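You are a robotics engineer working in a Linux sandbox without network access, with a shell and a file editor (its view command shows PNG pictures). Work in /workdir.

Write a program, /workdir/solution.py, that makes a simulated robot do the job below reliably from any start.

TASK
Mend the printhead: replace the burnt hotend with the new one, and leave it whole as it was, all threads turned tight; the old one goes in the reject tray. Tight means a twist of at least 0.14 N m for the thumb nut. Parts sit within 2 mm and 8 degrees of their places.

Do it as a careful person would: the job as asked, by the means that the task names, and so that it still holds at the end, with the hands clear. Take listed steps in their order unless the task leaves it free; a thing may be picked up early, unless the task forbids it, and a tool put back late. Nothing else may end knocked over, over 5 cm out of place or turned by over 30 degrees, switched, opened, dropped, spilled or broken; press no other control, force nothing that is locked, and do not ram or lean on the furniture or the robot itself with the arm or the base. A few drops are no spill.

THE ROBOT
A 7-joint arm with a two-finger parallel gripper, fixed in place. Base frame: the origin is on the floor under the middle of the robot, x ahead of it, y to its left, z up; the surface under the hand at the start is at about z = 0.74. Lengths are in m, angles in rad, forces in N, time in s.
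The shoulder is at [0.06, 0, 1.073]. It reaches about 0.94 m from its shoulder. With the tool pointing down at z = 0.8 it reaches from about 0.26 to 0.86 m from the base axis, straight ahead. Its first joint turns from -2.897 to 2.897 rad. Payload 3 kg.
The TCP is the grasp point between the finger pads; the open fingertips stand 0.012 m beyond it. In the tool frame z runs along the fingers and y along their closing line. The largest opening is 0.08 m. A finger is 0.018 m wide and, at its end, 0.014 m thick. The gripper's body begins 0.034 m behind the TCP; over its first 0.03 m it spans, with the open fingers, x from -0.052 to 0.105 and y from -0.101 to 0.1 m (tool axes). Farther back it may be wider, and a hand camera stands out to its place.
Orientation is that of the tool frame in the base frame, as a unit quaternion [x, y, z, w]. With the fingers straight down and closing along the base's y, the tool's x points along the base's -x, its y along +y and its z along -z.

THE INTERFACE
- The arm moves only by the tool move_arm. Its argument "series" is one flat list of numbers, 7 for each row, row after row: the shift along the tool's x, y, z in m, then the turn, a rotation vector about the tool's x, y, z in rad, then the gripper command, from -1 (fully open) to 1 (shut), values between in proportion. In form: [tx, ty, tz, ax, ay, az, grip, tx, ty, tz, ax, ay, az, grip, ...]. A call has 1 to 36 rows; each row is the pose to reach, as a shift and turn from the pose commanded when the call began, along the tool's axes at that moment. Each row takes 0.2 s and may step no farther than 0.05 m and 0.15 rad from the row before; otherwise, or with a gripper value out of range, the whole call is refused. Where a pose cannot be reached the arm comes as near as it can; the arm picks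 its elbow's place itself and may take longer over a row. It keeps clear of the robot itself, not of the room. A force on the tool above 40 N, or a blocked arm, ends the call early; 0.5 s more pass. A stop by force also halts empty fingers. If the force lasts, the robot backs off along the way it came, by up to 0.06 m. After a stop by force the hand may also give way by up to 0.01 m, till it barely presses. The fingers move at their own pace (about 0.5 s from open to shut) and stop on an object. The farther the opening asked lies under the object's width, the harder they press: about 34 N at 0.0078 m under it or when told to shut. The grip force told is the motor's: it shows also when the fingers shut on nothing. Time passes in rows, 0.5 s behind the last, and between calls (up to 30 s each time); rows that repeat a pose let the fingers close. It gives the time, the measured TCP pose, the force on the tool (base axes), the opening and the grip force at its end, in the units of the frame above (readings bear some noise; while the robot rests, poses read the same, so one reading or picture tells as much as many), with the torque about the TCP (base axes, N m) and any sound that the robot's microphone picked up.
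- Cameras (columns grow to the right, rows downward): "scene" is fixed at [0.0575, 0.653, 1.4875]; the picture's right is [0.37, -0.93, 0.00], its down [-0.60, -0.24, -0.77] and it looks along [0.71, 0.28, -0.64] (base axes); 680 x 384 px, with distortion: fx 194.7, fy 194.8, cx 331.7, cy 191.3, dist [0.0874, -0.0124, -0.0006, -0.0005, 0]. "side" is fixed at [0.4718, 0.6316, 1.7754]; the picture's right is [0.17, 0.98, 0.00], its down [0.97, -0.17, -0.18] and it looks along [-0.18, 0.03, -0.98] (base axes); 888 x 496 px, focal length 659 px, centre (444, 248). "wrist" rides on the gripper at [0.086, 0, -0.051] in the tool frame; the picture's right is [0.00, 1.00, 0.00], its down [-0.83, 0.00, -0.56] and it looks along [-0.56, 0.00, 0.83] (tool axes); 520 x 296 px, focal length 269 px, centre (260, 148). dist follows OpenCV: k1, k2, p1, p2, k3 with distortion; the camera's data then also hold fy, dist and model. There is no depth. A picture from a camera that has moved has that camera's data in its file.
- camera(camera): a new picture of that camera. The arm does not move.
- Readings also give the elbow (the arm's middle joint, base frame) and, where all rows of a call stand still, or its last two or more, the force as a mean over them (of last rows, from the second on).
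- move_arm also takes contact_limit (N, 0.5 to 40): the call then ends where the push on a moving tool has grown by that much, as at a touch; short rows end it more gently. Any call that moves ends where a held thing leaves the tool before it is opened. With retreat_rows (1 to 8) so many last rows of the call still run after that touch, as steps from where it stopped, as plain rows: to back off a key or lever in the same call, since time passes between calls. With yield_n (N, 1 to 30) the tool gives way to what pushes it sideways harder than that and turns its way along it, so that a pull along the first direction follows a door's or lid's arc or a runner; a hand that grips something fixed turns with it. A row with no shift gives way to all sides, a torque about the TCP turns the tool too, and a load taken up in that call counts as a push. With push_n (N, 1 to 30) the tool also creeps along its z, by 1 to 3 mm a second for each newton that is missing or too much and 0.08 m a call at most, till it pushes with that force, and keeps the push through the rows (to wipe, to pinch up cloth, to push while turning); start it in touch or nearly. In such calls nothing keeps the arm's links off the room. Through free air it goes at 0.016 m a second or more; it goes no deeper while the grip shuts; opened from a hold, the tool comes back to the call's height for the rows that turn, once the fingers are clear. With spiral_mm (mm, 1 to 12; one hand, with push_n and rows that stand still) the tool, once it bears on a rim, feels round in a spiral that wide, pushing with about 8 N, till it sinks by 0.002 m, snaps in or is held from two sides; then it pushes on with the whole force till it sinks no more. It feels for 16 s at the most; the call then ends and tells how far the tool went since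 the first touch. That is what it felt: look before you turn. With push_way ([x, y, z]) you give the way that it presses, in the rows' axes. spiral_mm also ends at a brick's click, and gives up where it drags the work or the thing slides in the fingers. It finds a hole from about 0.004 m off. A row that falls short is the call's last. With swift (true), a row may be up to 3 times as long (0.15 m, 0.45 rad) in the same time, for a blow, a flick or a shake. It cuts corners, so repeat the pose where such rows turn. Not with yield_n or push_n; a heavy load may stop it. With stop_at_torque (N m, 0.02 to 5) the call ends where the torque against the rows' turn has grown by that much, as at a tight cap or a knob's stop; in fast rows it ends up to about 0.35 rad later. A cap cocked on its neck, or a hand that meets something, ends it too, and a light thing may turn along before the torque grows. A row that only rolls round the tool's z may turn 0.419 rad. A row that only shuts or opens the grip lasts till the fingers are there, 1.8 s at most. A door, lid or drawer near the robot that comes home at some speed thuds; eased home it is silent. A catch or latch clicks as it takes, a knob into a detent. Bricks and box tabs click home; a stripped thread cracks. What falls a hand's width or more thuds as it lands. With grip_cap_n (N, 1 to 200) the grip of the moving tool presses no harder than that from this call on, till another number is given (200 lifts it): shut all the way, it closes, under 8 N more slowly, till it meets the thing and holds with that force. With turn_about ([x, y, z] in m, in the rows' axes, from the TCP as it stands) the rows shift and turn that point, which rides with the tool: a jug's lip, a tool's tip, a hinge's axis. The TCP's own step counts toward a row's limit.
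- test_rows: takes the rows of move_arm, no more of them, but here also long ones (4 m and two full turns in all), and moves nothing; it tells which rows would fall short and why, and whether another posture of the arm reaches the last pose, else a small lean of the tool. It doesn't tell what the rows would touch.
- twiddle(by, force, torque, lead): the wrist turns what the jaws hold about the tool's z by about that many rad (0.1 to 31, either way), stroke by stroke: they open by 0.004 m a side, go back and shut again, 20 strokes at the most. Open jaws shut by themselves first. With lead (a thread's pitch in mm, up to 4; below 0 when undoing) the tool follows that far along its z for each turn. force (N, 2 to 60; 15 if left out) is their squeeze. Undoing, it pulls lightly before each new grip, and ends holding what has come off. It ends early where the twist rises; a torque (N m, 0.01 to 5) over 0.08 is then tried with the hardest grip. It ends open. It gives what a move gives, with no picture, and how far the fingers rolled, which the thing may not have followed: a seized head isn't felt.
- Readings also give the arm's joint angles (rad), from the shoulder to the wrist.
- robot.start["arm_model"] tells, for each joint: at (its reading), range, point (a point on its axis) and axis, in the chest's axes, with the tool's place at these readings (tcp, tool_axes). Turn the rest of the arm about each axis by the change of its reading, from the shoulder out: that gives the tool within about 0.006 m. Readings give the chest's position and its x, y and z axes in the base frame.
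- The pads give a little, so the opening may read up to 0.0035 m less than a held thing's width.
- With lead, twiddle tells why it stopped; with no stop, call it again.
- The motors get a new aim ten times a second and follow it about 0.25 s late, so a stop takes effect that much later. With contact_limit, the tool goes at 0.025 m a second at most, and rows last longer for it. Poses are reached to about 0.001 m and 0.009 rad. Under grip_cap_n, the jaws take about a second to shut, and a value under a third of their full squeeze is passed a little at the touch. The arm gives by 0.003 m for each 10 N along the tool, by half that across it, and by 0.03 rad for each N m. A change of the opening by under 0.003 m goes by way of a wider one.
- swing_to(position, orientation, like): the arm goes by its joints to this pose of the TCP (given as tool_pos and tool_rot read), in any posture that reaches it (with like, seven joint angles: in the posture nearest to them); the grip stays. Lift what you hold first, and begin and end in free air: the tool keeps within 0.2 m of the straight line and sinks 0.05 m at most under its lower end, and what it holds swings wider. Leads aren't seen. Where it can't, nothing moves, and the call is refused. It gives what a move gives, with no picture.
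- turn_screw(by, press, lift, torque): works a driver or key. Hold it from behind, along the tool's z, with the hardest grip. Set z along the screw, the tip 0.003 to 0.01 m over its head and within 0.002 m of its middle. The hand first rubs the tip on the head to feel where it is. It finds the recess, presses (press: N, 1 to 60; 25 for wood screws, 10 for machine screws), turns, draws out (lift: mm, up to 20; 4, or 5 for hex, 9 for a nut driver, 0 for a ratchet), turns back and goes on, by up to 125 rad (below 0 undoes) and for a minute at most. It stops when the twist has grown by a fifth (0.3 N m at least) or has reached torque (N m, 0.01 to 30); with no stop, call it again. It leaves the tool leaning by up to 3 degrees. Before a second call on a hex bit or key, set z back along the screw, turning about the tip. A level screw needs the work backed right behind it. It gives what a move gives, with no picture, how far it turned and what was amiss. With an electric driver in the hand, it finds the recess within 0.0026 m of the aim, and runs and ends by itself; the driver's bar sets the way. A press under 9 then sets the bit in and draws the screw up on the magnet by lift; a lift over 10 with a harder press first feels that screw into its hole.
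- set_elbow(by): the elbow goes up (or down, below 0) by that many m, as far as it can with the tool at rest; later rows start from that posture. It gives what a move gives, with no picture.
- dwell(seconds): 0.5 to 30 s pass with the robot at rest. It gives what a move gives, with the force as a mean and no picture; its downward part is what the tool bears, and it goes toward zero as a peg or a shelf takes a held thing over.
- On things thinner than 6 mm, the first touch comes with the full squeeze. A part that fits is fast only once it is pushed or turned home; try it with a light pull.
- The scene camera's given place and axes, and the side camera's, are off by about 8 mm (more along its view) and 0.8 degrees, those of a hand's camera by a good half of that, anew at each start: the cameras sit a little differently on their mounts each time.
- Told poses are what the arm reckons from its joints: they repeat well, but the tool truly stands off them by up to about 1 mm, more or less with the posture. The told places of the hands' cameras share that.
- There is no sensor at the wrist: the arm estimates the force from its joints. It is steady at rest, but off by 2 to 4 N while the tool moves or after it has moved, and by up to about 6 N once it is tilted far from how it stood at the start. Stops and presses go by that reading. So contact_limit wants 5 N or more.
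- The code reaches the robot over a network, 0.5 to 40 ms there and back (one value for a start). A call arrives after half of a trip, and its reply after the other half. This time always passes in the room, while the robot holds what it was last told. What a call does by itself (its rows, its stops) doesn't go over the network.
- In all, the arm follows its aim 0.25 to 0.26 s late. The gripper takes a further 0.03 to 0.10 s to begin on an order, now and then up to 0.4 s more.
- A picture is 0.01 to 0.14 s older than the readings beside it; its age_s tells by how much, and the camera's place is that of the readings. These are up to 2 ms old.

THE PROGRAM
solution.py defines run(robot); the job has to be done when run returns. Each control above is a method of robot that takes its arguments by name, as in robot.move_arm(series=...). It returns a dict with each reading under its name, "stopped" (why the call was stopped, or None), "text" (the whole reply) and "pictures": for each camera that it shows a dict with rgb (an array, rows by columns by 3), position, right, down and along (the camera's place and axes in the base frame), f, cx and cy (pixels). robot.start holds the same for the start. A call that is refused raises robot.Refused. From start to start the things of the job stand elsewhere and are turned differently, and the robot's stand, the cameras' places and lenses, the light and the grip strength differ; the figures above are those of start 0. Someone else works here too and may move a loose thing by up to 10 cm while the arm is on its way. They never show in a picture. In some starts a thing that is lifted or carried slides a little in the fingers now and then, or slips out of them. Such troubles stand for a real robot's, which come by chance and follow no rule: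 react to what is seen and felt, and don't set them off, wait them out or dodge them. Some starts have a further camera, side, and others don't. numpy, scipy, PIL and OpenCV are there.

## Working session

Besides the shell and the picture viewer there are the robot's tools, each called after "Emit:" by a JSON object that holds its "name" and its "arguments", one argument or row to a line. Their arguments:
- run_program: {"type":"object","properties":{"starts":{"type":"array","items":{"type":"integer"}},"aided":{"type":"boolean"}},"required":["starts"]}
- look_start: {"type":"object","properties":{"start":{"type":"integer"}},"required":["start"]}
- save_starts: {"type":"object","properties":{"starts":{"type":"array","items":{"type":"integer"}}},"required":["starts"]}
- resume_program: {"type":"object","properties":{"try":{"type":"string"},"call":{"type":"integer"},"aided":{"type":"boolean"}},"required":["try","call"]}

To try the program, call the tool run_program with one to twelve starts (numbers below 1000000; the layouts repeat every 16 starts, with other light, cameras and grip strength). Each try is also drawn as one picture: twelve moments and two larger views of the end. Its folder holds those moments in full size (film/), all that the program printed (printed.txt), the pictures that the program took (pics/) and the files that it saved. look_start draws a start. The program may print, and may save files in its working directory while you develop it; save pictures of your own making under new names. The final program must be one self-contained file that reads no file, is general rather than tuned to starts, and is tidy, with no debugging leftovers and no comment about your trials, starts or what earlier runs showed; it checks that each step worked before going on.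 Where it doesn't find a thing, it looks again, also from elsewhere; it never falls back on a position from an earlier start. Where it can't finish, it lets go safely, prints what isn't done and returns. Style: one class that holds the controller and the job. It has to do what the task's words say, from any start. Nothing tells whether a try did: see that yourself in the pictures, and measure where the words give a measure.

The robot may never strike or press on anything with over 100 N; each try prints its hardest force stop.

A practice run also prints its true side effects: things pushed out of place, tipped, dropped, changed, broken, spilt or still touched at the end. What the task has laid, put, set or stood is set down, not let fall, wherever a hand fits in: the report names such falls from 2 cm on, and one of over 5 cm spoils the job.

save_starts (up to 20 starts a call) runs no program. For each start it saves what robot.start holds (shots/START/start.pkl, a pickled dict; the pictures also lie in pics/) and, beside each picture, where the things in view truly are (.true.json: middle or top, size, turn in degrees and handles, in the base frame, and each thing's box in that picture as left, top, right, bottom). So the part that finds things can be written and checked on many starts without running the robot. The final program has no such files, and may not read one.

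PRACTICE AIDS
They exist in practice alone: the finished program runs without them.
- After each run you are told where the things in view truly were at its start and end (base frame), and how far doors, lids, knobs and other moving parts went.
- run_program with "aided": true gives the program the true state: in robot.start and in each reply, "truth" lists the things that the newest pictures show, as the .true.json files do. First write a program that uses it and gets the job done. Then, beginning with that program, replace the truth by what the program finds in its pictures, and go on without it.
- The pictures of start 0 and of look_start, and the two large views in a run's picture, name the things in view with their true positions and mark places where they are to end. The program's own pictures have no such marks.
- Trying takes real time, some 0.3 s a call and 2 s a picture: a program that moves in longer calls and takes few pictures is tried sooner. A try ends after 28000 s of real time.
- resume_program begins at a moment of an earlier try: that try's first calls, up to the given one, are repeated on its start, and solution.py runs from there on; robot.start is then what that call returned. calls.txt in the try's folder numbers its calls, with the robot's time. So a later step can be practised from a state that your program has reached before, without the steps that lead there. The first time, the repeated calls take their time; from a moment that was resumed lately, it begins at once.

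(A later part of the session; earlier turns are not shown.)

View /workdir/pics/a.png

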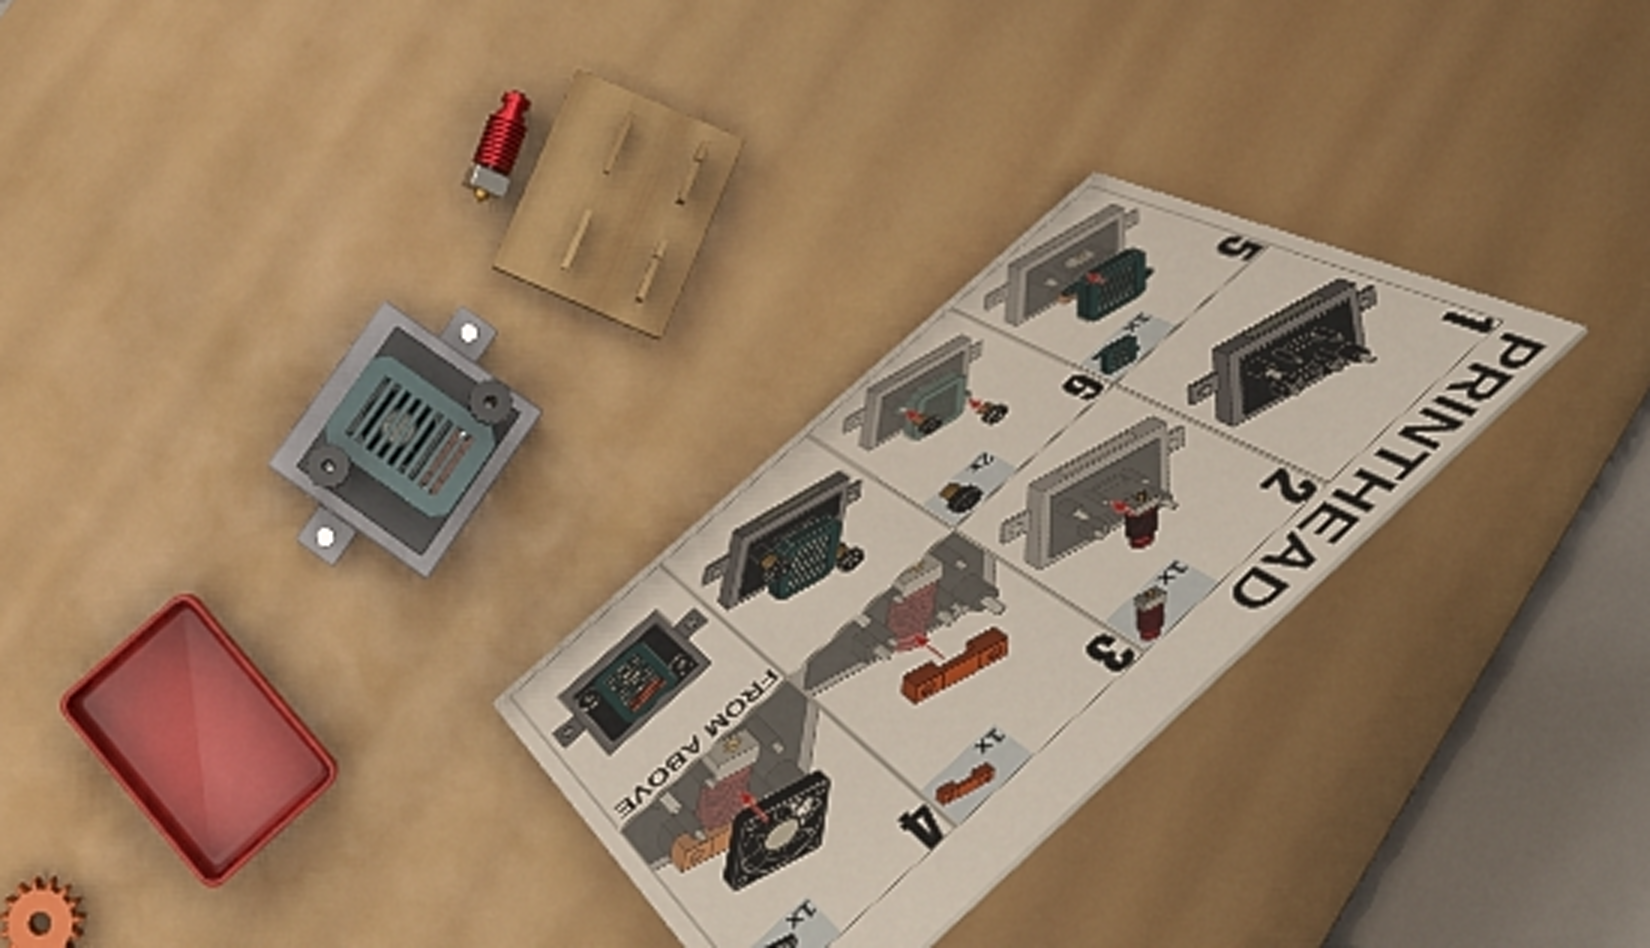

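```bash
cd /workdir && python3 -c "
import pickle,json,glob,cv2,numpy as np
ims=[]
for s in range(16):
    d=pickle.load(open(f'shots/{s}/start.pkl','rb'))
    P=d['pictures']
    print('==',s,list(P))
    for c,p in P.items():
        print('   ',c,p['rgb'].shape,p['position'],p['along'],p['f'],p.get('dist'),p.get('model'))
    im=P['scene']['rgb'][:,:,::-1].copy()
    im=cv2.resize(im,(680,384))
    cv2.putText(im,str(s),(10,30),0,1,(0,255,255),2)
    ims.append(im)
for k in range(2):
    a=ims[k*8:k*8+8]+[np.zeros_like(ims[0])]
    cv2.imwrite(f'pics/m{k}.png',np.vstack([np.hstack(a[i*3:i*3+3]) for i in range(3)]))
"
```

```text
== 0 ['scene', 'wrist', 'side']
    scene (384, 680, 3) [0.0575 0.653  1.4875] [ 0.7119  0.2831 -0.6427] 194.7 [ 0.0874 -0.0124 -0.0006 -0.0005  0.    ] radial
    wrist (296, 520, 3) [0.3391 0.1947 1.0956] [ 0.5611  0.0016 -0.8278] 268.7 None None
    side (496, 888, 3) [0.4718 0.6316 1.7754] [-0.1787  0.0317 -0.9834] 658.6 None None
== 1 ['scene', 'wrist', 'side']
    scene (384, 680, 3) [0.3957 0.6462 1.3255] [-0.4079 -0.3711 -0.8342] 225.7 [ 0.0874 -0.0124 -0.0006 -0.0005  0.    ] radial
    wrist (296, 520, 3) [-0.1591  0.4588  1.0863] [ 5.602e-01  8.000e-04 -8.284e-01] 268.7 None None
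    side (496, 888, 3) [0.3475 0.2725 1.7625] [ 0.0467  0.2301 -0.972 ] 681.4 None None
== 2 ['scene', 'wrist', 'side']
    scene (384, 680, 3) [0.224  0.4985 1.4847] [ 0.3875 -0.1462 -0.9102] 312.7 [ 0.0874 -0.0124 -0.0006 -0.0005  0.    ] radial
    wrist (296, 520, 3) [0.339  0.2851 1.1198] [ 0.5628  0.0014 -0.8266] 268.7 None None
    side (496, 888, 3) [0.3526 0.5826 1.7227] [ 0.1578  0.0509 -0.9862] 573.6 None None
== 3 ['scene', 'wrist', 'side']
    scene (384, 680, 3) [0.0553 0.5045 1.3264] [ 0.5051  0.4359 -0.7448] 291.0 [ 0.0874 -0.0124 -0.0006 -0.0005  0.    ] radial
    wrist (296, 520, 3) [0.2567 0.4425 1.09  ] [ 5.610e-01 -2.000e-04 -8.278e-01] 268.7 None None
    side (496, 888, 3) [0.4616 0.368  1.7288] [ 0.0519  0.1876 -0.9809] 440.5 None None
== 4 ['scene', 'wrist', 'side']
    scene (384, 680, 3) [ 0.4023 -0.4935  1.4864] [ 0.2254  0.6202 -0.7514] 265.9 [ 0.0874 -0.0124 -0.0006 -0.0005  0.    ] radial
    wrist (296, 520, 3) [0.2296 0.4323 1.0666] [ 0.5615 -0.0014 -0.8275] 268.7 None None
    side (496, 888, 3) [0.3774 0.4748 1.673 ] [ 0.083   0.122  -0.9891] 585.4 None None
== 5 ['scene', 'wrist', 'side']
    scene (384, 680, 3) [ 0.2191 -0.4927  1.4868] [-0.084   0.6956 -0.7135] 276.0 [ 0.0874 -0.0124 -0.0006 -0.0005  0.    ] radial
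    wrist (296, 520, 3) [0.2641 0.3356 1.145 ] [ 0.5622  0.0013 -0.827 ] 268.7 None None
    side (496, 888, 3) [0.5227 0.0633 1.7811] [ 0.2207  0.0137 -0.9753] 547.1 None None
== 6 ['scene', 'wrist', 'side']
    scene (384, 680, 3) [ 0.0505 -0.4913  1.4876] [ 0.0479  0.7991 -0.5992] 292.2 [ 0.0874 -0.0124 -0.0006 -0.0005  0.    ] radial
    wrist (296, 520, 3) [0.2775 0.3944 1.0865] [ 5.628e-01  7.000e-04 -8.266e-01] 268.7 None None
    side (496, 888, 3) [ 0.2969 -0.0056  1.6817] [ 0.3694  0.035  -0.9286] 652.4 None None
== 7 ['scene', 'wrist', 'side']
    scene (384, 680, 3) [ 0.0588 -0.4984  1.4889] [ 0.8454  0.155  -0.5112] 194.7 [ 0.0874 -0.0124 -0.0006 -0.0005  0.    ] radial
    wrist (296, 520, 3) [0.2954 0.3822 1.1336] [ 5.639e-01  3.000e-04 -8.258e-01] 268.7 None None
    side (496, 888, 3) [ 0.6913 -0.0526  1.802 ] [-0.0159  0.1162 -0.9931] 681.4 None None
== 8 ['scene', 'wrist', 'side']
    scene (384, 680, 3) [0.0571 0.4994 1.4865] [ 0.6783 -0.0524 -0.7329] 311.8 [ 0.0874 -0.0124 -0.0006 -0.0005  0.    ] radial
    wrist (296, 520, 3) [0.3027 0.2902 1.1348] [ 5.636e-01 -6.000e-04 -8.260e-01] 268.7 None None
    side (496, 888, 3) [0.1592 0.3964 1.6756] [ 0.2128  0.1516 -0.9653] 681.4 None None
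== 9 ['scene', 'wrist', 'side']
    scene (384, 680, 3) [ 0.3931 -0.6452  1.488 ] [-0.661   0.4513 -0.5996] 219.7 [ 0.0874 -0.0124 -0.0006 -0.0005  0.    ] radial
    wrist (296, 520, 3) [0.2858 0.4186 1.0916] [ 5.626e-01 -8.000e-04 -8.267e-01] 268.7 None None
    side (496, 888, 3) [-0.0587  0.5418  1.9874] [ 0.414   0.0538 -0.9087] 681.4 None None
== 10 ['scene', 'wrist', 'side']
    scene (384, 680, 3) [0.2245 0.6474 1.3251] [ 0.4245 -0.2484 -0.8707] 268.1 [ 0.0874 -0.0124 -0.0006 -0.0005  0.    ] radial
    wrist (296, 520, 3) [0.2742 0.4283 1.0954] [ 0.5627  0.0015 -0.8266] 268.7 None None
    side (496, 888, 3) [0.5171 0.2893 1.7656] [ 0.0797  0.2525 -0.9643] 601.1 None None
== 11 ['scene', 'wrist', 'side']
    scene (384, 680, 3) [0.3978 0.6473 1.4843] [-0.2046 -0.2543 -0.9452] 291.6 [ 0.0874 -0.0124 -0.0006 -0.0005  0.    ] radial
    wrist (296, 520, 3) [0.2897 0.3067 1.0791] [ 0.562   0.0016 -0.8272] 268.7 None None
    side (496, 888, 3) [0.1079 0.4757 1.6835] [ 0.2919  0.1907 -0.9373] 600.0 None None
== 12 ['scene', 'wrist', 'side']
    scene (384, 680, 3) [0.2197 0.6461 1.3245] [-0.0229 -0.3652 -0.9306] 224.9 [ 0.0874 -0.0124 -0.0006 -0.0005  0.    ] radial
    wrist (296, 520, 3) [0.0317 0.4677 1.1413] [ 5.608e-01 -1.000e-04 -8.279e-01] 268.7 None None
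    side (496, 888, 3) [0.4573 0.143  1.6577] [-0.1543  0.3746 -0.9143] 681.4 None None
== 13 ['scene', 'wrist', 'side']
    scene (384, 680, 3) [0.3979 0.6447 1.3255] [-0.1987 -0.5076 -0.8384] 286.1 [ 0.0874 -0.0124 -0.0006 -0.0005  0.    ] radial
    wrist (296, 520, 3) [-0.0227  0.4027  1.0694] [ 0.5629 -0.0025 -0.8264] 268.7 None None
    side (496, 888, 3) [0.186  0.4614 1.6954] [ 0.1884  0.0573 -0.9804] 484.6 None None
== 14 ['scene', 'wrist', 'side']
    scene (384, 680, 3) [ 0.4038 -0.4928  1.4877] [ 0.3618  0.6937 -0.6228] 277.3 [ 0.0874 -0.0124 -0.0006 -0.0005  0.    ] radial
    wrist (296, 520, 3) [0.0277 0.4152 1.1159] [ 5.620e-01 -1.000e-04 -8.271e-01] 268.7 None None
    side (496, 888, 3) [0.3439 0.457  1.743 ] [ 0.1025  0.167  -0.9806] 675.0 None None
== 15 ['scene', 'wrist', 'side']
    scene (384, 680, 3) [0.4035 0.6467 1.4849] [ 0.3333 -0.3165 -0.8881] 298.4 [ 0.0874 -0.0124 -0.0006 -0.0005  0.    ] radial
    wrist (296, 520, 3) [0.3532 0.2055 1.1119] [ 5.623e-01  7.000e-04 -8.269e-01] 268.7 None None
    side (496, 888, 3) [0.2773 0.4202 1.6852] [ 0.3004  0.1568 -0.9408] 637.7 None None
```

View /workdir/pics/m0.png

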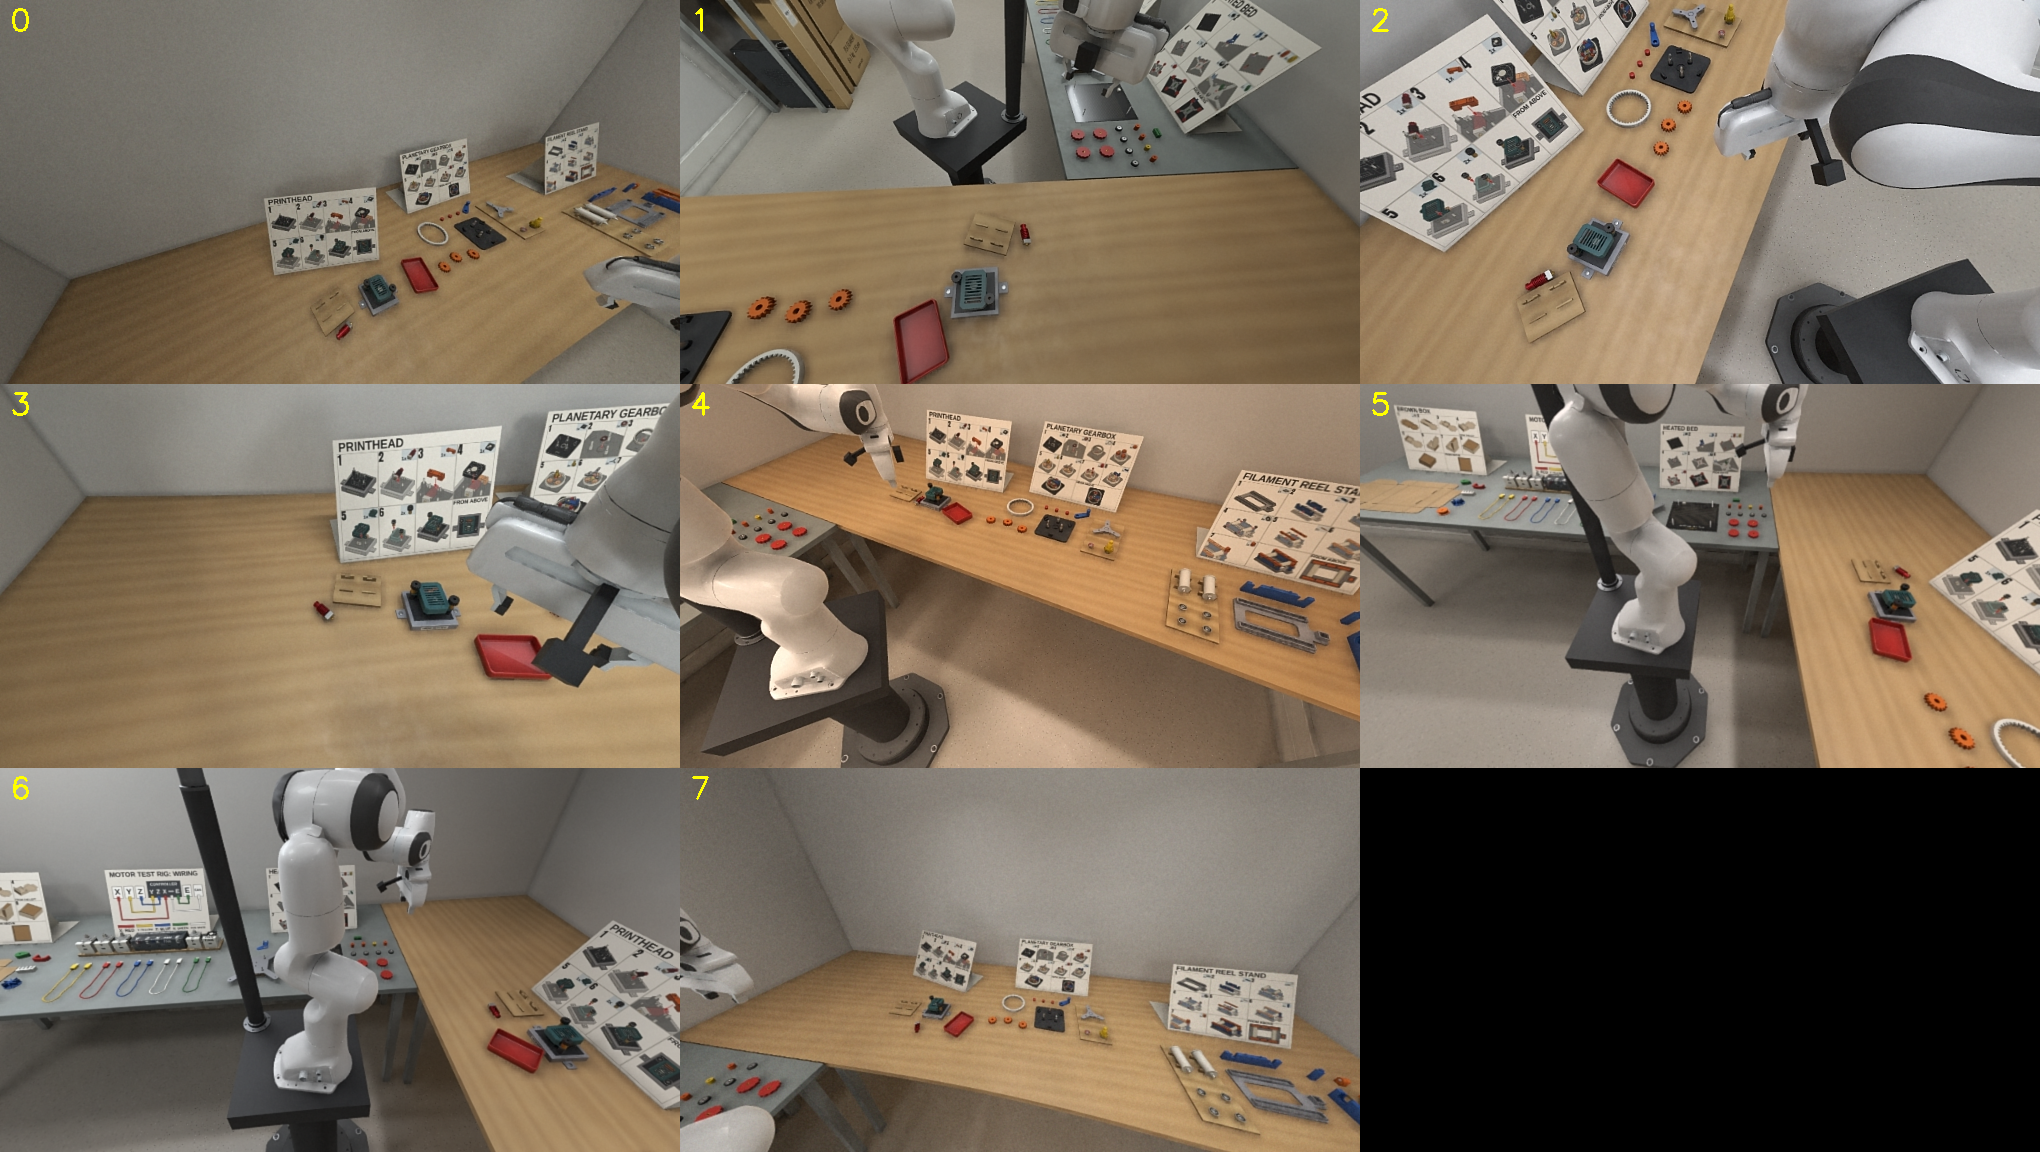

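View /workdir/pics/m1.png

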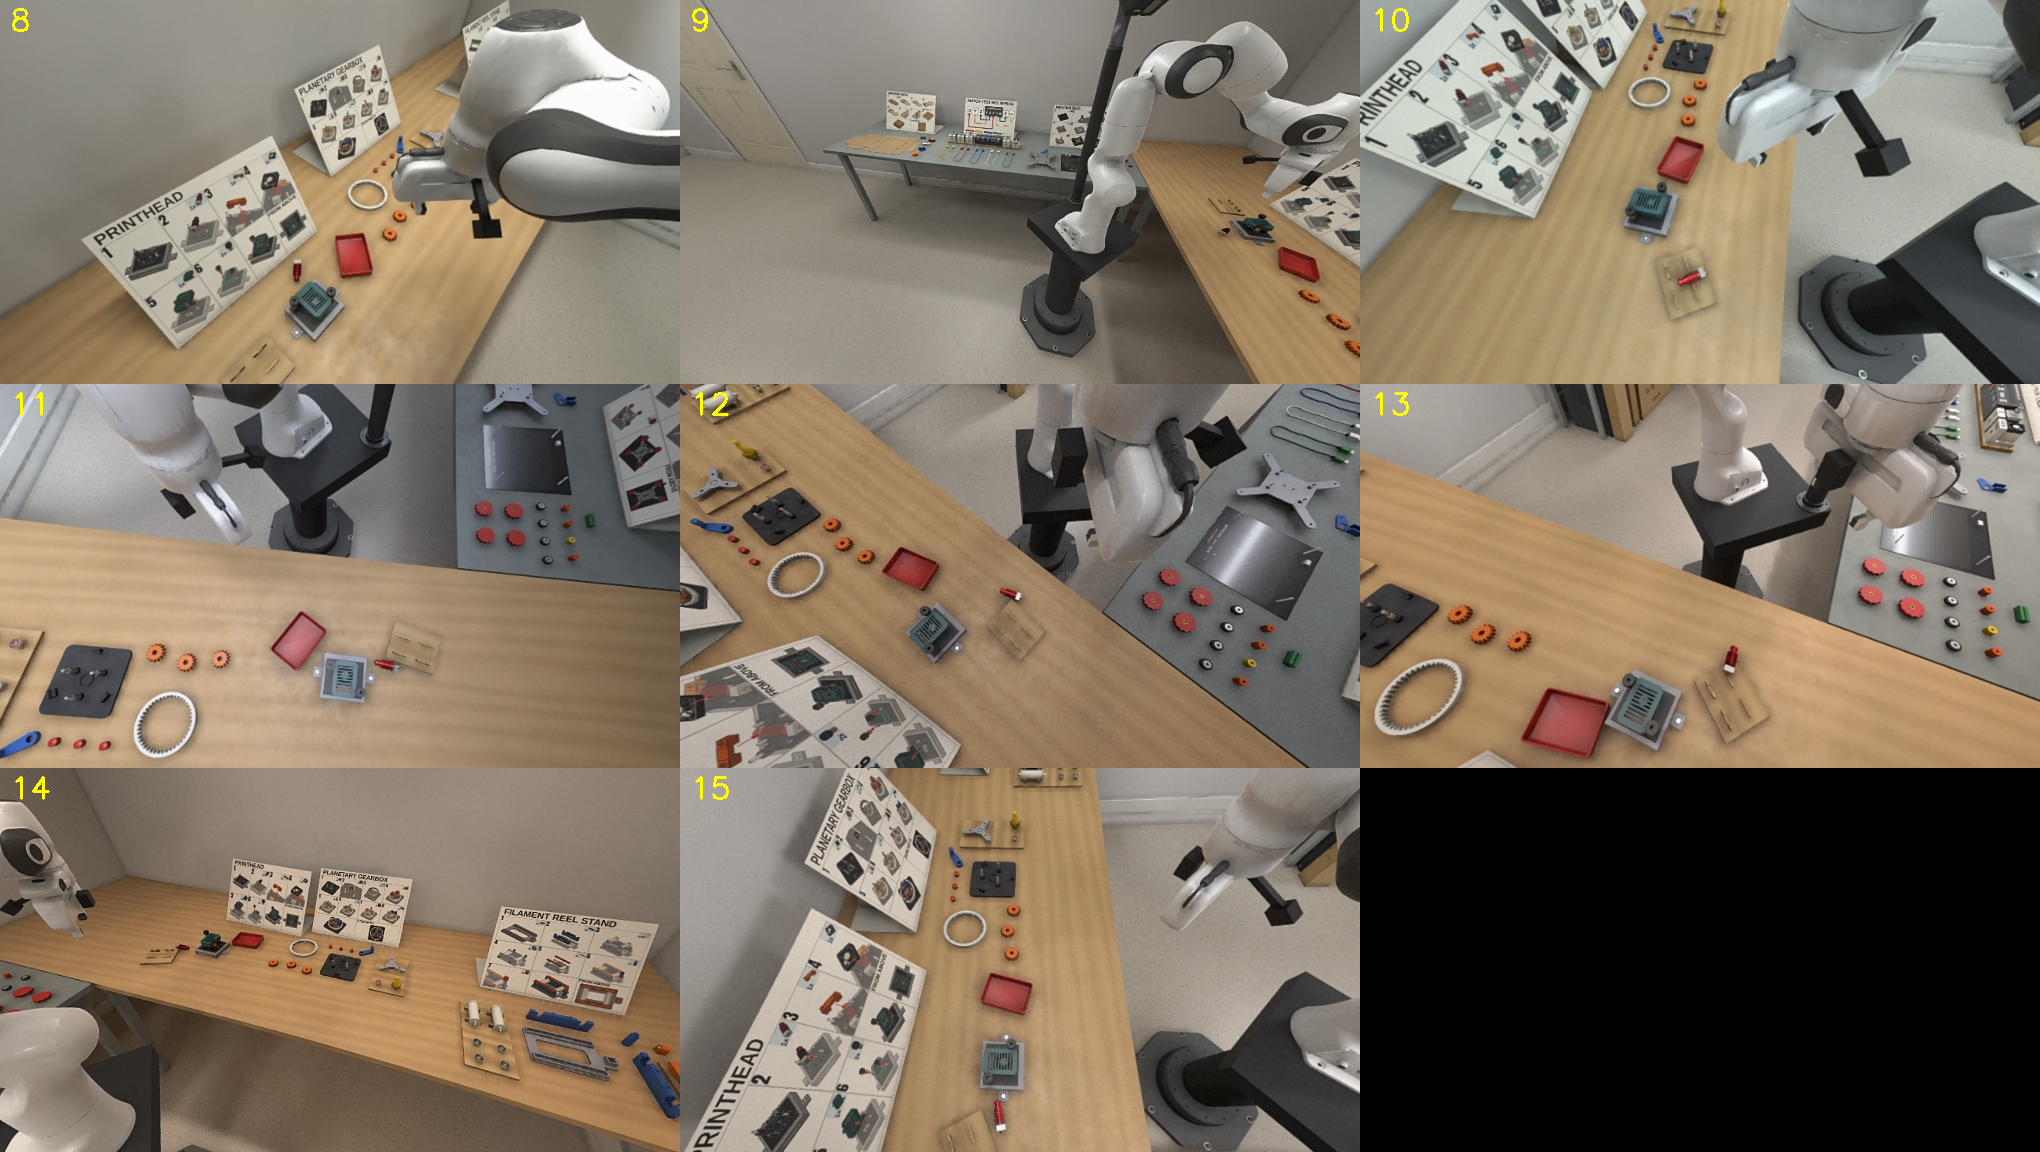

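```bash
cd /workdir && cat > util.py <<'E'
import pickle,json,cv2,numpy as np
def load(s):
    d=pickle.load(open(f'/workdir/shots/{s}/start.pkl','rb'))
    T={}
    for c in d['pictures']:
        for th in json.load(open(f'/workdir/shots/{s}/pics/000_{c}.true.json'))['things']:
            T[(th['name'],tuple(th.get('centre',th.get('top'))))]=th
    return d,list(T.values())
def proj(p,X):
    X=np.atleast_2d(X)-np.array(p['position'])
    z=X@np.array(p['along']);x=X@np.array(p['right'])/z;y=X@np.array(p['down'])/z
    if p.get('dist') is not None:
        k1,k2,p1,p2,k3=p['dist'];r=x*x+y*y;g=1+k1*r+k2*r*r+k3*r**3
        x,y=x*g+2*p1*x*y+p2*(r+2*x*x),y*g+p1*(r+2*y*y)+2*p2*x*y
    return np.c_[p['cx']+p['f']*x,p['cy']+p.get('fy',p['f'])*y]
def ortho(p,c,half,z,res,yaw=0):
    n=int(2*half/res);u=(np.arange(n)-n/2+.5)*res
    U,V=np.meshgrid(u,-u);cs,sn=np.cos(yaw),np.sin(yaw)
    X=np.c_[(c[0]+cs*U-sn*V).ravel(),(c[1]+sn*U+cs*V).ravel(),np.full(n*n,z)]
    q=proj(p,X).astype(np.float32)-0.5
    return cv2.remap(p['rgb'],q[:,0].reshape(n,n),q[:,1].reshape(n,n),cv2.INTER_CUBIC)
E
python3 -c "
from util import *
ims=[]
for s in range(16):
    d,T=load(s)
    c=[t for t in T if t['name']=='slatted cowl'][0]
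    im=ortho(d['pictures']['side'],c['centre'],0.25,0.75,0.001,np.radians(c['yaw']))[:,:,::-1].copy()
    cv2.putText(im,str(s),(10,30),0,1,(0,255,255),2)
    ims.append(im)
    R=np.radians(c['yaw']);M=np.array([[np.cos(R),np.sin(R)],[-np.sin(R),np.cos(R)]])
    print(s,'base',(M@-np.array(c['centre'][:2])).round(3),[(t['name'],(M@(np.array(t['centre'][:2])-c['centre'][:2])).round(3).tolist(),t['yaw']-c['yaw'],t['tilt']) for t in T if t['name'] in('new hotend','reject tray','hotend rest')])
cv2.imwrite('pics/m0.png',np.vstack([np.hstack(ims[i*4:i*4+4]) for i in range(4)]))
"
```

```text
0 base [ 0.16  -0.733] [('new hotend', [-0.153, -0.051], 105.0, 21), ('reject tray', [0.179, -0.001], -103.0, 0)]
1 base [ 0.11  -0.633] [('new hotend', [-0.127, -0.132], 6.0, 162)]
2 base [ 0.11  -0.783] [('new hotend', [-0.115, 0.074], 56.0, 11), ('reject tray', [0.164, 0.02], -98.0, 0)]
3 base [ 0.06  -0.783] [('new hotend', [-0.244, 0.006], 220.0, 163), ('reject tray', [0.133, -0.126], -4.0, 0), ('hotend rest', [-0.156, 0.07], -10.0, 0)]
4 base [ 0.16  -0.783] [('new hotend', [-0.069, -0.037], -10.0, 8), ('reject tray', [0.14, -0.042], -22.0, 0), ('hotend rest', [-0.17, -0.008], 0.0, 0)]
5 base [ 0.16  -0.783] [('new hotend', [-0.17, 0.091], -58.0, 0)]
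6 base [ 0.01  -0.733] [('new hotend', [-0.139, -0.106], 266.0, 0)]
7 base [ 0.01  -0.733] [('new hotend', [-0.035, -0.114], 210.0, 0)]
8 base [ 0.11  -0.633] [('new hotend', [0.041, 0.1], 133.0, 0), ('reject tray', [0.171, 0.021], -130.0, 0)]
9 base [ 0.16  -0.733] [('new hotend', [0.03, -0.112], 42.0, 0), ('reject tray', [0.158, 0.045], -30.0, 0)]
10 base [ 0.06  -0.783] [('new hotend', [-0.124, -0.131], 35.0, 11), ('hotend rest', [-0.131, -0.117], 33.0, 0), ('reject tray', [0.156, -0.031], -8.0, 0)]
11 base [ 0.21  -0.733] [('new hotend', [-0.1, -0.042], -103.0, 59), ('reject tray', [0.117, -0.076], -121.0, 0)]
12 base [ 0.11  -0.683] [('new hotend', [-0.074, -0.194], -70.0, 4), ('hotend rest', [-0.14, -0.136], -2.0, 0)]
13 base [ 0.06  -0.682] [('new hotend', [-0.115, -0.141], 184.0, 8), ('hotend rest', [-0.137, -0.082], -38.0, 0)]
14 base [ 0.16  -0.733] [('new hotend', [-0.126, -0.038], -87.0, 11), ('hotend rest', [-0.168, -0.117], 22.0, 0)]
15 base [ 0.06  -0.783] [('new hotend', [-0.104, -0.001], -78.0, 11)]
```

View /workdir/pics/m0.png

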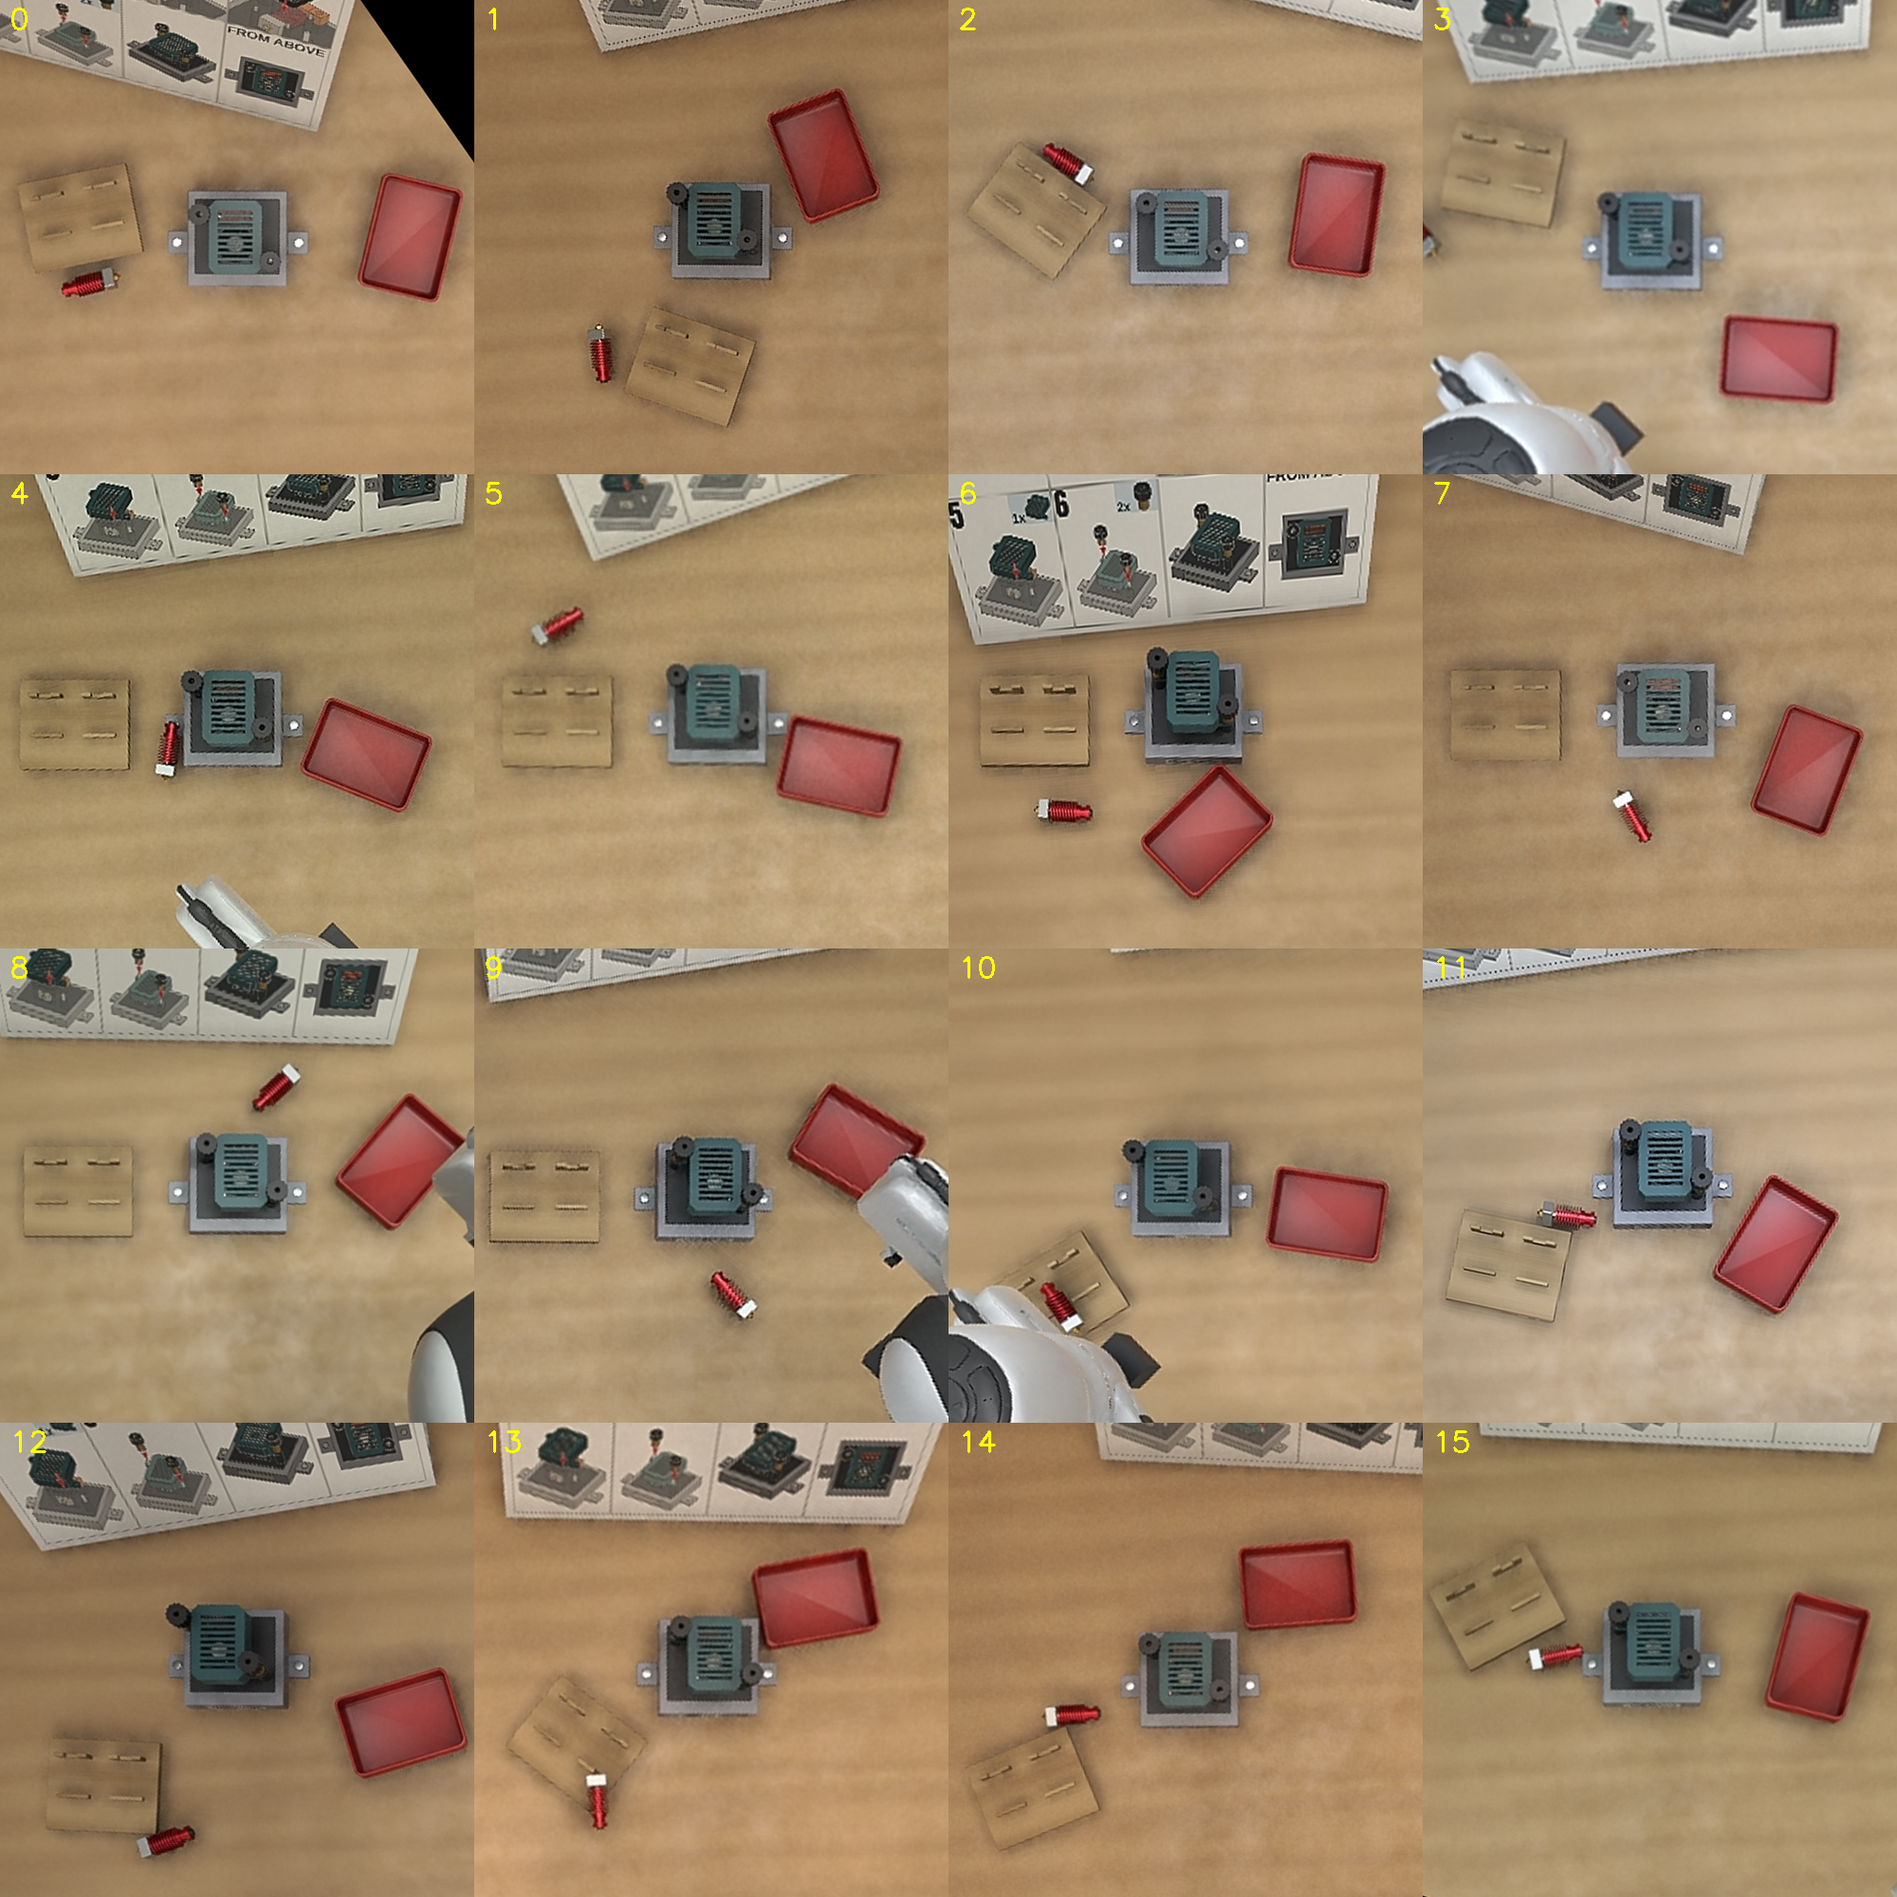

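```bash
mkdir -p /workdir/dev && cd /workdir && cat > dev/base.py <<'E'
import numpy as np, pickle, os, time
from scipy.spatial.transform import Rotation as Rot
def Rz(a):
    c,s=np.cos(a),np.sin(a); return np.array([[c,-s,0],[s,c,0],[0,0,1.]])
def down(yaw,pitch=0,roll=0):
    return Rz(yaw)@np.diag([-1.,1,-1])@Rot.from_rotvec([0,pitch,0]).as_matrix()@Rot.from_rotvec([roll,0,0]).as_matrix()
class Dev:
    def __init__(s,robot):
        s.r=robot; s.last=robot.start; s.truth=robot.start.get('truth'); s.n=0; s.log=[]
        s.p=np.array(s.last['tool_pos']); s.R=Rot.from_quat(s.last['tool_rot']).as_matrix(); s.g=-1.
    def meas(s):
        return np.array(s.last['tool_pos']),Rot.from_quat(s.last['tool_rot']).as_matrix()
    def sync(s): s.p,s.R=s.meas()
    def take(s,o,tag=''):
        s.last=o
        if o.get('truth'): s.truth=o['truth']
        print(tag,'t',o.get('time'),o.get('tool_pos'),'F',o.get('contact_force'),'M',o.get('moment'),'w',o.get('width'),o.get('gripper_force'),'stop',o.get('stopped'))
        return o
    def gw(s,w): return float(np.clip(1-2*w/0.08,-1,1))
    def go(s,p=None,R=None,w=None,step=0.04,astep=0.14,hold=0,tag='go',**kw):
        p=s.p if p is None else np.array(p,float); R=s.R if R is None else R
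        if w is not None: s.g=s.gw(w)
        while True:
            d=s.R.T@(p-s.p); rv=Rot.from_matrix(s.R.T@R).as_rotvec()
            n=max(1,int(np.ceil(max(np.linalg.norm(d)/step,np.linalg.norm(rv)/astep)-1e-9)))
            m=min(n,36-hold)
            rows=[list(d*k/n)+list(rv*k/n)+[s.g] for k in range(1,m+1)]
            if m==n: rows+=[rows[-1]]*hold
            o=s.take(s.r.move_arm(series=[float(x) for r in rows for x in r],**kw),tag)
            if o['stopped']: s.sync(); return o
            s.p=s.p+s.R@d*m/n; s.R=s.R@Rot.from_rotvec(rv*m/n).as_matrix()
            if m==n: return o
    def snap(s,tag,cam='wrist'):
        o=s.r.camera(camera=cam)
        if o.get('truth'): s.truth=o['truth']
        pic=o['pictures'][cam]
        s.log.append(dict(tag=tag,cam=cam,pic=pic,read={k:v for k,v in s.last.items() if k not in('pictures',)},cmd=(s.p,s.R),truth=o.get('truth')))
        pickle.dump(s.log,open('log.pkl','wb'))
        return pic
    def thing(s,name):
        T=s.truth['things'] if isinstance(s.truth,dict) else s.truth
        return [t for t in T if t['name']==name]
E
cat > dev/e1.py <<'E'
def run(robot):
    d=Dev(robot)
    print(os.getcwd(), list(robot.start))
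    c=d.thing('slatted cowl')[0]; yaw=np.radians(c['yaw']); C=np.array(c['centre']); C[2]=0.78
    psi=yaw+np.pi/2
    o=d.go([C[0]*0.9,C[1]*0.9,1.0],down(psi)); print(o['text']); print(list(o), list(o['pictures']))
    d.snap('high')
    def look(tag,X,dpsi,pitch,dist):
        R=down(psi+dpsi,pitch)
        cam=np.array([0.086,0,-0.051]); al=np.array([-0.56,0,0.83])
        p=X-R@(cam+al*dist)
        d.go(p,R,hold=1); print(d.last['joint angles']); d.snap(tag)
    look('a',C,0,0,0.15)
    look('b',C,0,0.55,0.15)
    look('c',C,0.8,0,0.145)
    look('d',C,1.57,0,0.145)
    look('e',C,1.57,-0.35,0.16)
    look('e2',C,1.57,0,0.145)
    look('f',C,2.3,0,0.145)
    look('g',C,3.14,0,0.145)
    look('g',C,1.57,0,0.16)
    look('h',C,0,0,0.16)
    look('h',C,0,-0.35,0.16)
    look('h',C,0,0,0.16)
    look('i',C,-0.8,0,0.145)
    look('j',C,-1.57,0,0.145)
    look('h',C,0,0,0.2)
    h=d.thing('new hotend')[0]; H=np.array(h['centre'])
    look('hot',H+[0,0,0.05],0,0,0.16)
    look('hot',H,0,0,0.13)
    look('hot',H,0,0.55,0.12)
    look('hot',H,0.8,0,0.13)
    look('hot',H,1.57,0,0.13)
    look('hot',H,1.57,0.55,0.12)
    look('hot',H,1.57,0,0.13)
    look('hot',H,3.0,0,0.13)
E
cat dev/base.py dev/e1.py > solution.py
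```

```text
(no output)
```

Emit:
{"name": "run_program", "arguments": {
  "starts": [7],
  "aided": true
}}

```text
start 7: the program ran to its end; ended at 48 s after 48 calls; force stops 0; side effects: none; picture: runs/002_start7/film.png
truly, at the start (base frame, m): new hotend middle [0.619, 0.045, 0.751], turned 120.0 degrees; hotend clamp middle [0.754, 0.01, 0.783], turned -90.0 degrees; cooling fan middle [0.726, 0.01, 0.792], turned -90.0 degrees; slatted cowl middle [0.733, 0.01, 0.791], turned -90.0 degrees; thumb nut middle [0.756, 0.045, 0.8], turned -90.0 degrees; thumb nut middle [0.71, -0.025, 0.8], turned -90.0 degrees; burnt hotend middle [0.732, 0.01, 0.776], turned -90.0 degrees; head tray top [0.667, -0.138, 0.744], turned -21.0 degrees; levelling knob middle [0.315, 0.362, 0.747], turned 0.0 degrees; levelling knob middle [0.315, 0.442, 0.747], turned 0.0 degrees; rail wheel middle [0.37, 0.518, 0.745], turned 0.0 degrees; levelling knob middle [0.23, 0.362, 0.747], turned 0.0 degrees; rail wheel middle [0.315, 0.518, 0.745], turned 0.0 degrees; levelling knob middle [0.23, 0.442, 0.747], turned 0.0 degrees; rail wheel middle [0.26, 0.518, 0.745], turned 0.0 degrees; tall bed spacer middle [0.358, 0.58, 0.749], turned 0.0 degrees
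truly, at the end (base frame, m): new hotend middle [0.619, 0.045, 0.751], turned 120.0 degrees; hotend clamp middle [0.754, 0.01, 0.783], turned -90.0 degrees; cooling fan middle [0.726, 0.01, 0.792], turned -90.0 degrees; slatted cowl middle [0.733, 0.01, 0.791], turned -90.0 degrees; thumb nut middle [0.756, 0.045, 0.8], turned -90.0 degrees; thumb nut middle [0.71, -0.025, 0.8], turned -90.0 degrees; burnt hotend middle [0.732, 0.01, 0.776], turned -90.0 degrees; head tray top [0.667, -0.138, 0.744], turned -21.0 degrees; hotend rest middle [0.725, 0.18, 0.752], turned -90.0 degrees; reject tray middle [0.667, -0.138, 0.752], turned -21.0 degrees; planet gear middle [0.72, -0.285, 0.747], turned -56.0 degrees; levelling knob middle [0.315, 0.362, 0.747], turned 0.0 degrees; planet gear middle [0.735, -0.36, 0.747], turned -73.0 degrees; printhead leaflet middle [1.044, 0.105, 0.873], turned -106.0 degrees
] F [0.3, 0.2, -0.7] M [-0.2, -0.01, -0.11] w 0.08 0.0 stop None
[-0.059, 0.599, 0.084, 1.852, -0.089, 0.597, -2.224]
go t 18.4 [0.7202, 0.0101, 0.8473] F [0.0, 0.6, -0.6] M [-0.07, -0.12, -0.05] w 0.08 0.1 stop None
[-0.208, 0.609, 0.232, 1.854, -0.225, 0.606, -2.979]
go t 21.5 [0.7242, 0.0057, 0.8602] F [-0.5, 0.9, -0.7] M [-0.32, -0.07, 0.01] w 0.08 0.1 stop None
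[0.047, 0.578, -0.04, 1.845, 0.035, 0.623, -1.585]
go t 24.6 [0.721, 0.0098, 0.8599] F [0.3, 0.8, -1.3] M [-0.16, 0.02, 0.11] w 0.08 0.2 stop None
[0.333, 0.606, -0.339, 1.845, 0.312, 0.651, -0.18]
go t 26.0 [0.6942, 0.0101, 0.851] F [0.9, 0.1, 0.9] M [-0.11, 0.18, -0.12] w 0.08 0.0 stop None
[0.225, 0.517, -0.136, 2.159, 0.539, 0.03, -0.415]
go t 27.3 [0.7206, 0.0099, 0.8604] F [0.2, 1.2, 0.7] M [-0.28, 0.21, -0.18] w 0.08 0.1 stop None
[0.363, 0.609, -0.372, 1.847, 0.34, 0.653, -0.199]
go t 29.2 [0.729, 0.0068, 0.8484] F [-0.7, 1.3, -0.2] M [-0.34, -0.03, -0.04] w 0.08 0.1 stop None
[0.483, 0.695, -0.515, 1.798, 0.515, 0.682, 0.49]
go t 31.1 [0.7255, 0.0046, 0.8479] F [-1.2, 1.1, -0.8] M [-0.16, 0.14, 0.13] w 0.08 0.0 stop None
[0.59, 0.735, -0.639, 1.799, 0.635, 0.719, 1.19]
go t 34.3 [0.6957, 0.0097, 0.8915] F [-0.1, 0.4, 0.2] M [-0.05, -0.1, 0.03] w 0.08 0.1 stop None
[0.415, 0.49, -0.417, 1.958, 0.314, 0.654, -0.192]
go t 35.6 [0.605, 0.0446, 0.87] F [0.1, 0.7, 0.7] M [-0.04, 0.17, 0.07] w 0.08 0.1 stop None
[0.531, 0.319, -0.426, 2.297, 0.264, 0.471, -0.099]
go t 36.8 [0.6293, 0.0451, 0.7973] F [-0.9, 0.6, -0.4] M [-0.25, -0.06, 0.01] w 0.08 0.0 stop None
[0.449, 0.546, -0.328, 2.175, 0.421, 0.382, -0.213]
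go t 38.3 [0.6605, 0.0444, 0.7799] F [-7.6, 1.9, 12.8] M [-0.35, -1.2, 0.13] w 0.08 0.0 stop None
[0.347, 0.85, -0.337, 1.574, 0.29, 1.201, -0.101]
go t 40.4 [0.6248, 0.0547, 0.7977] F [-0.6, 0.9, -0.1] M [-0.12, -0.14, -0.04] w 0.08 0.0 stop None
[0.318, 0.517, -0.194, 2.201, 0.229, 0.347, -0.86]
go t 42.4 [0.616, 0.0585, 0.7963] F [-1.3, 1.5, 0.6] M [-0.25, -0.11, -0.15] w 0.08 0.0 stop None
[0.141, 0.492, -0.033, 2.232, 0.012, 0.326, -1.471]
go t 43.9 [0.6187, 0.0868, 0.7706] F [0.1, 2.5, 0.3] M [-0.31, -0.15, 0.04] w 0.08 0.1 stop None
[0.789, 0.717, -0.529, 2.058, -0.374, 0.595, -0.862]
go t 45.4 [0.6158, 0.0584, 0.7959] F [-0.2, 1.8, 0.0] M [-0.38, -0.04, -0.15] w 0.08 0.1 stop None
[0.157, 0.494, -0.045, 2.236, 0.019, 0.318, -1.47]
go t 48.3 [0.6025, 0.0464, 0.7947] F [0.0, 0.7, 0.1] M [-0.16, 0.08, 0.08] w 0.08 0.1 stop None
[-0.182, 0.487, 0.225, 2.274, -0.346, 0.314, -2.662]
```

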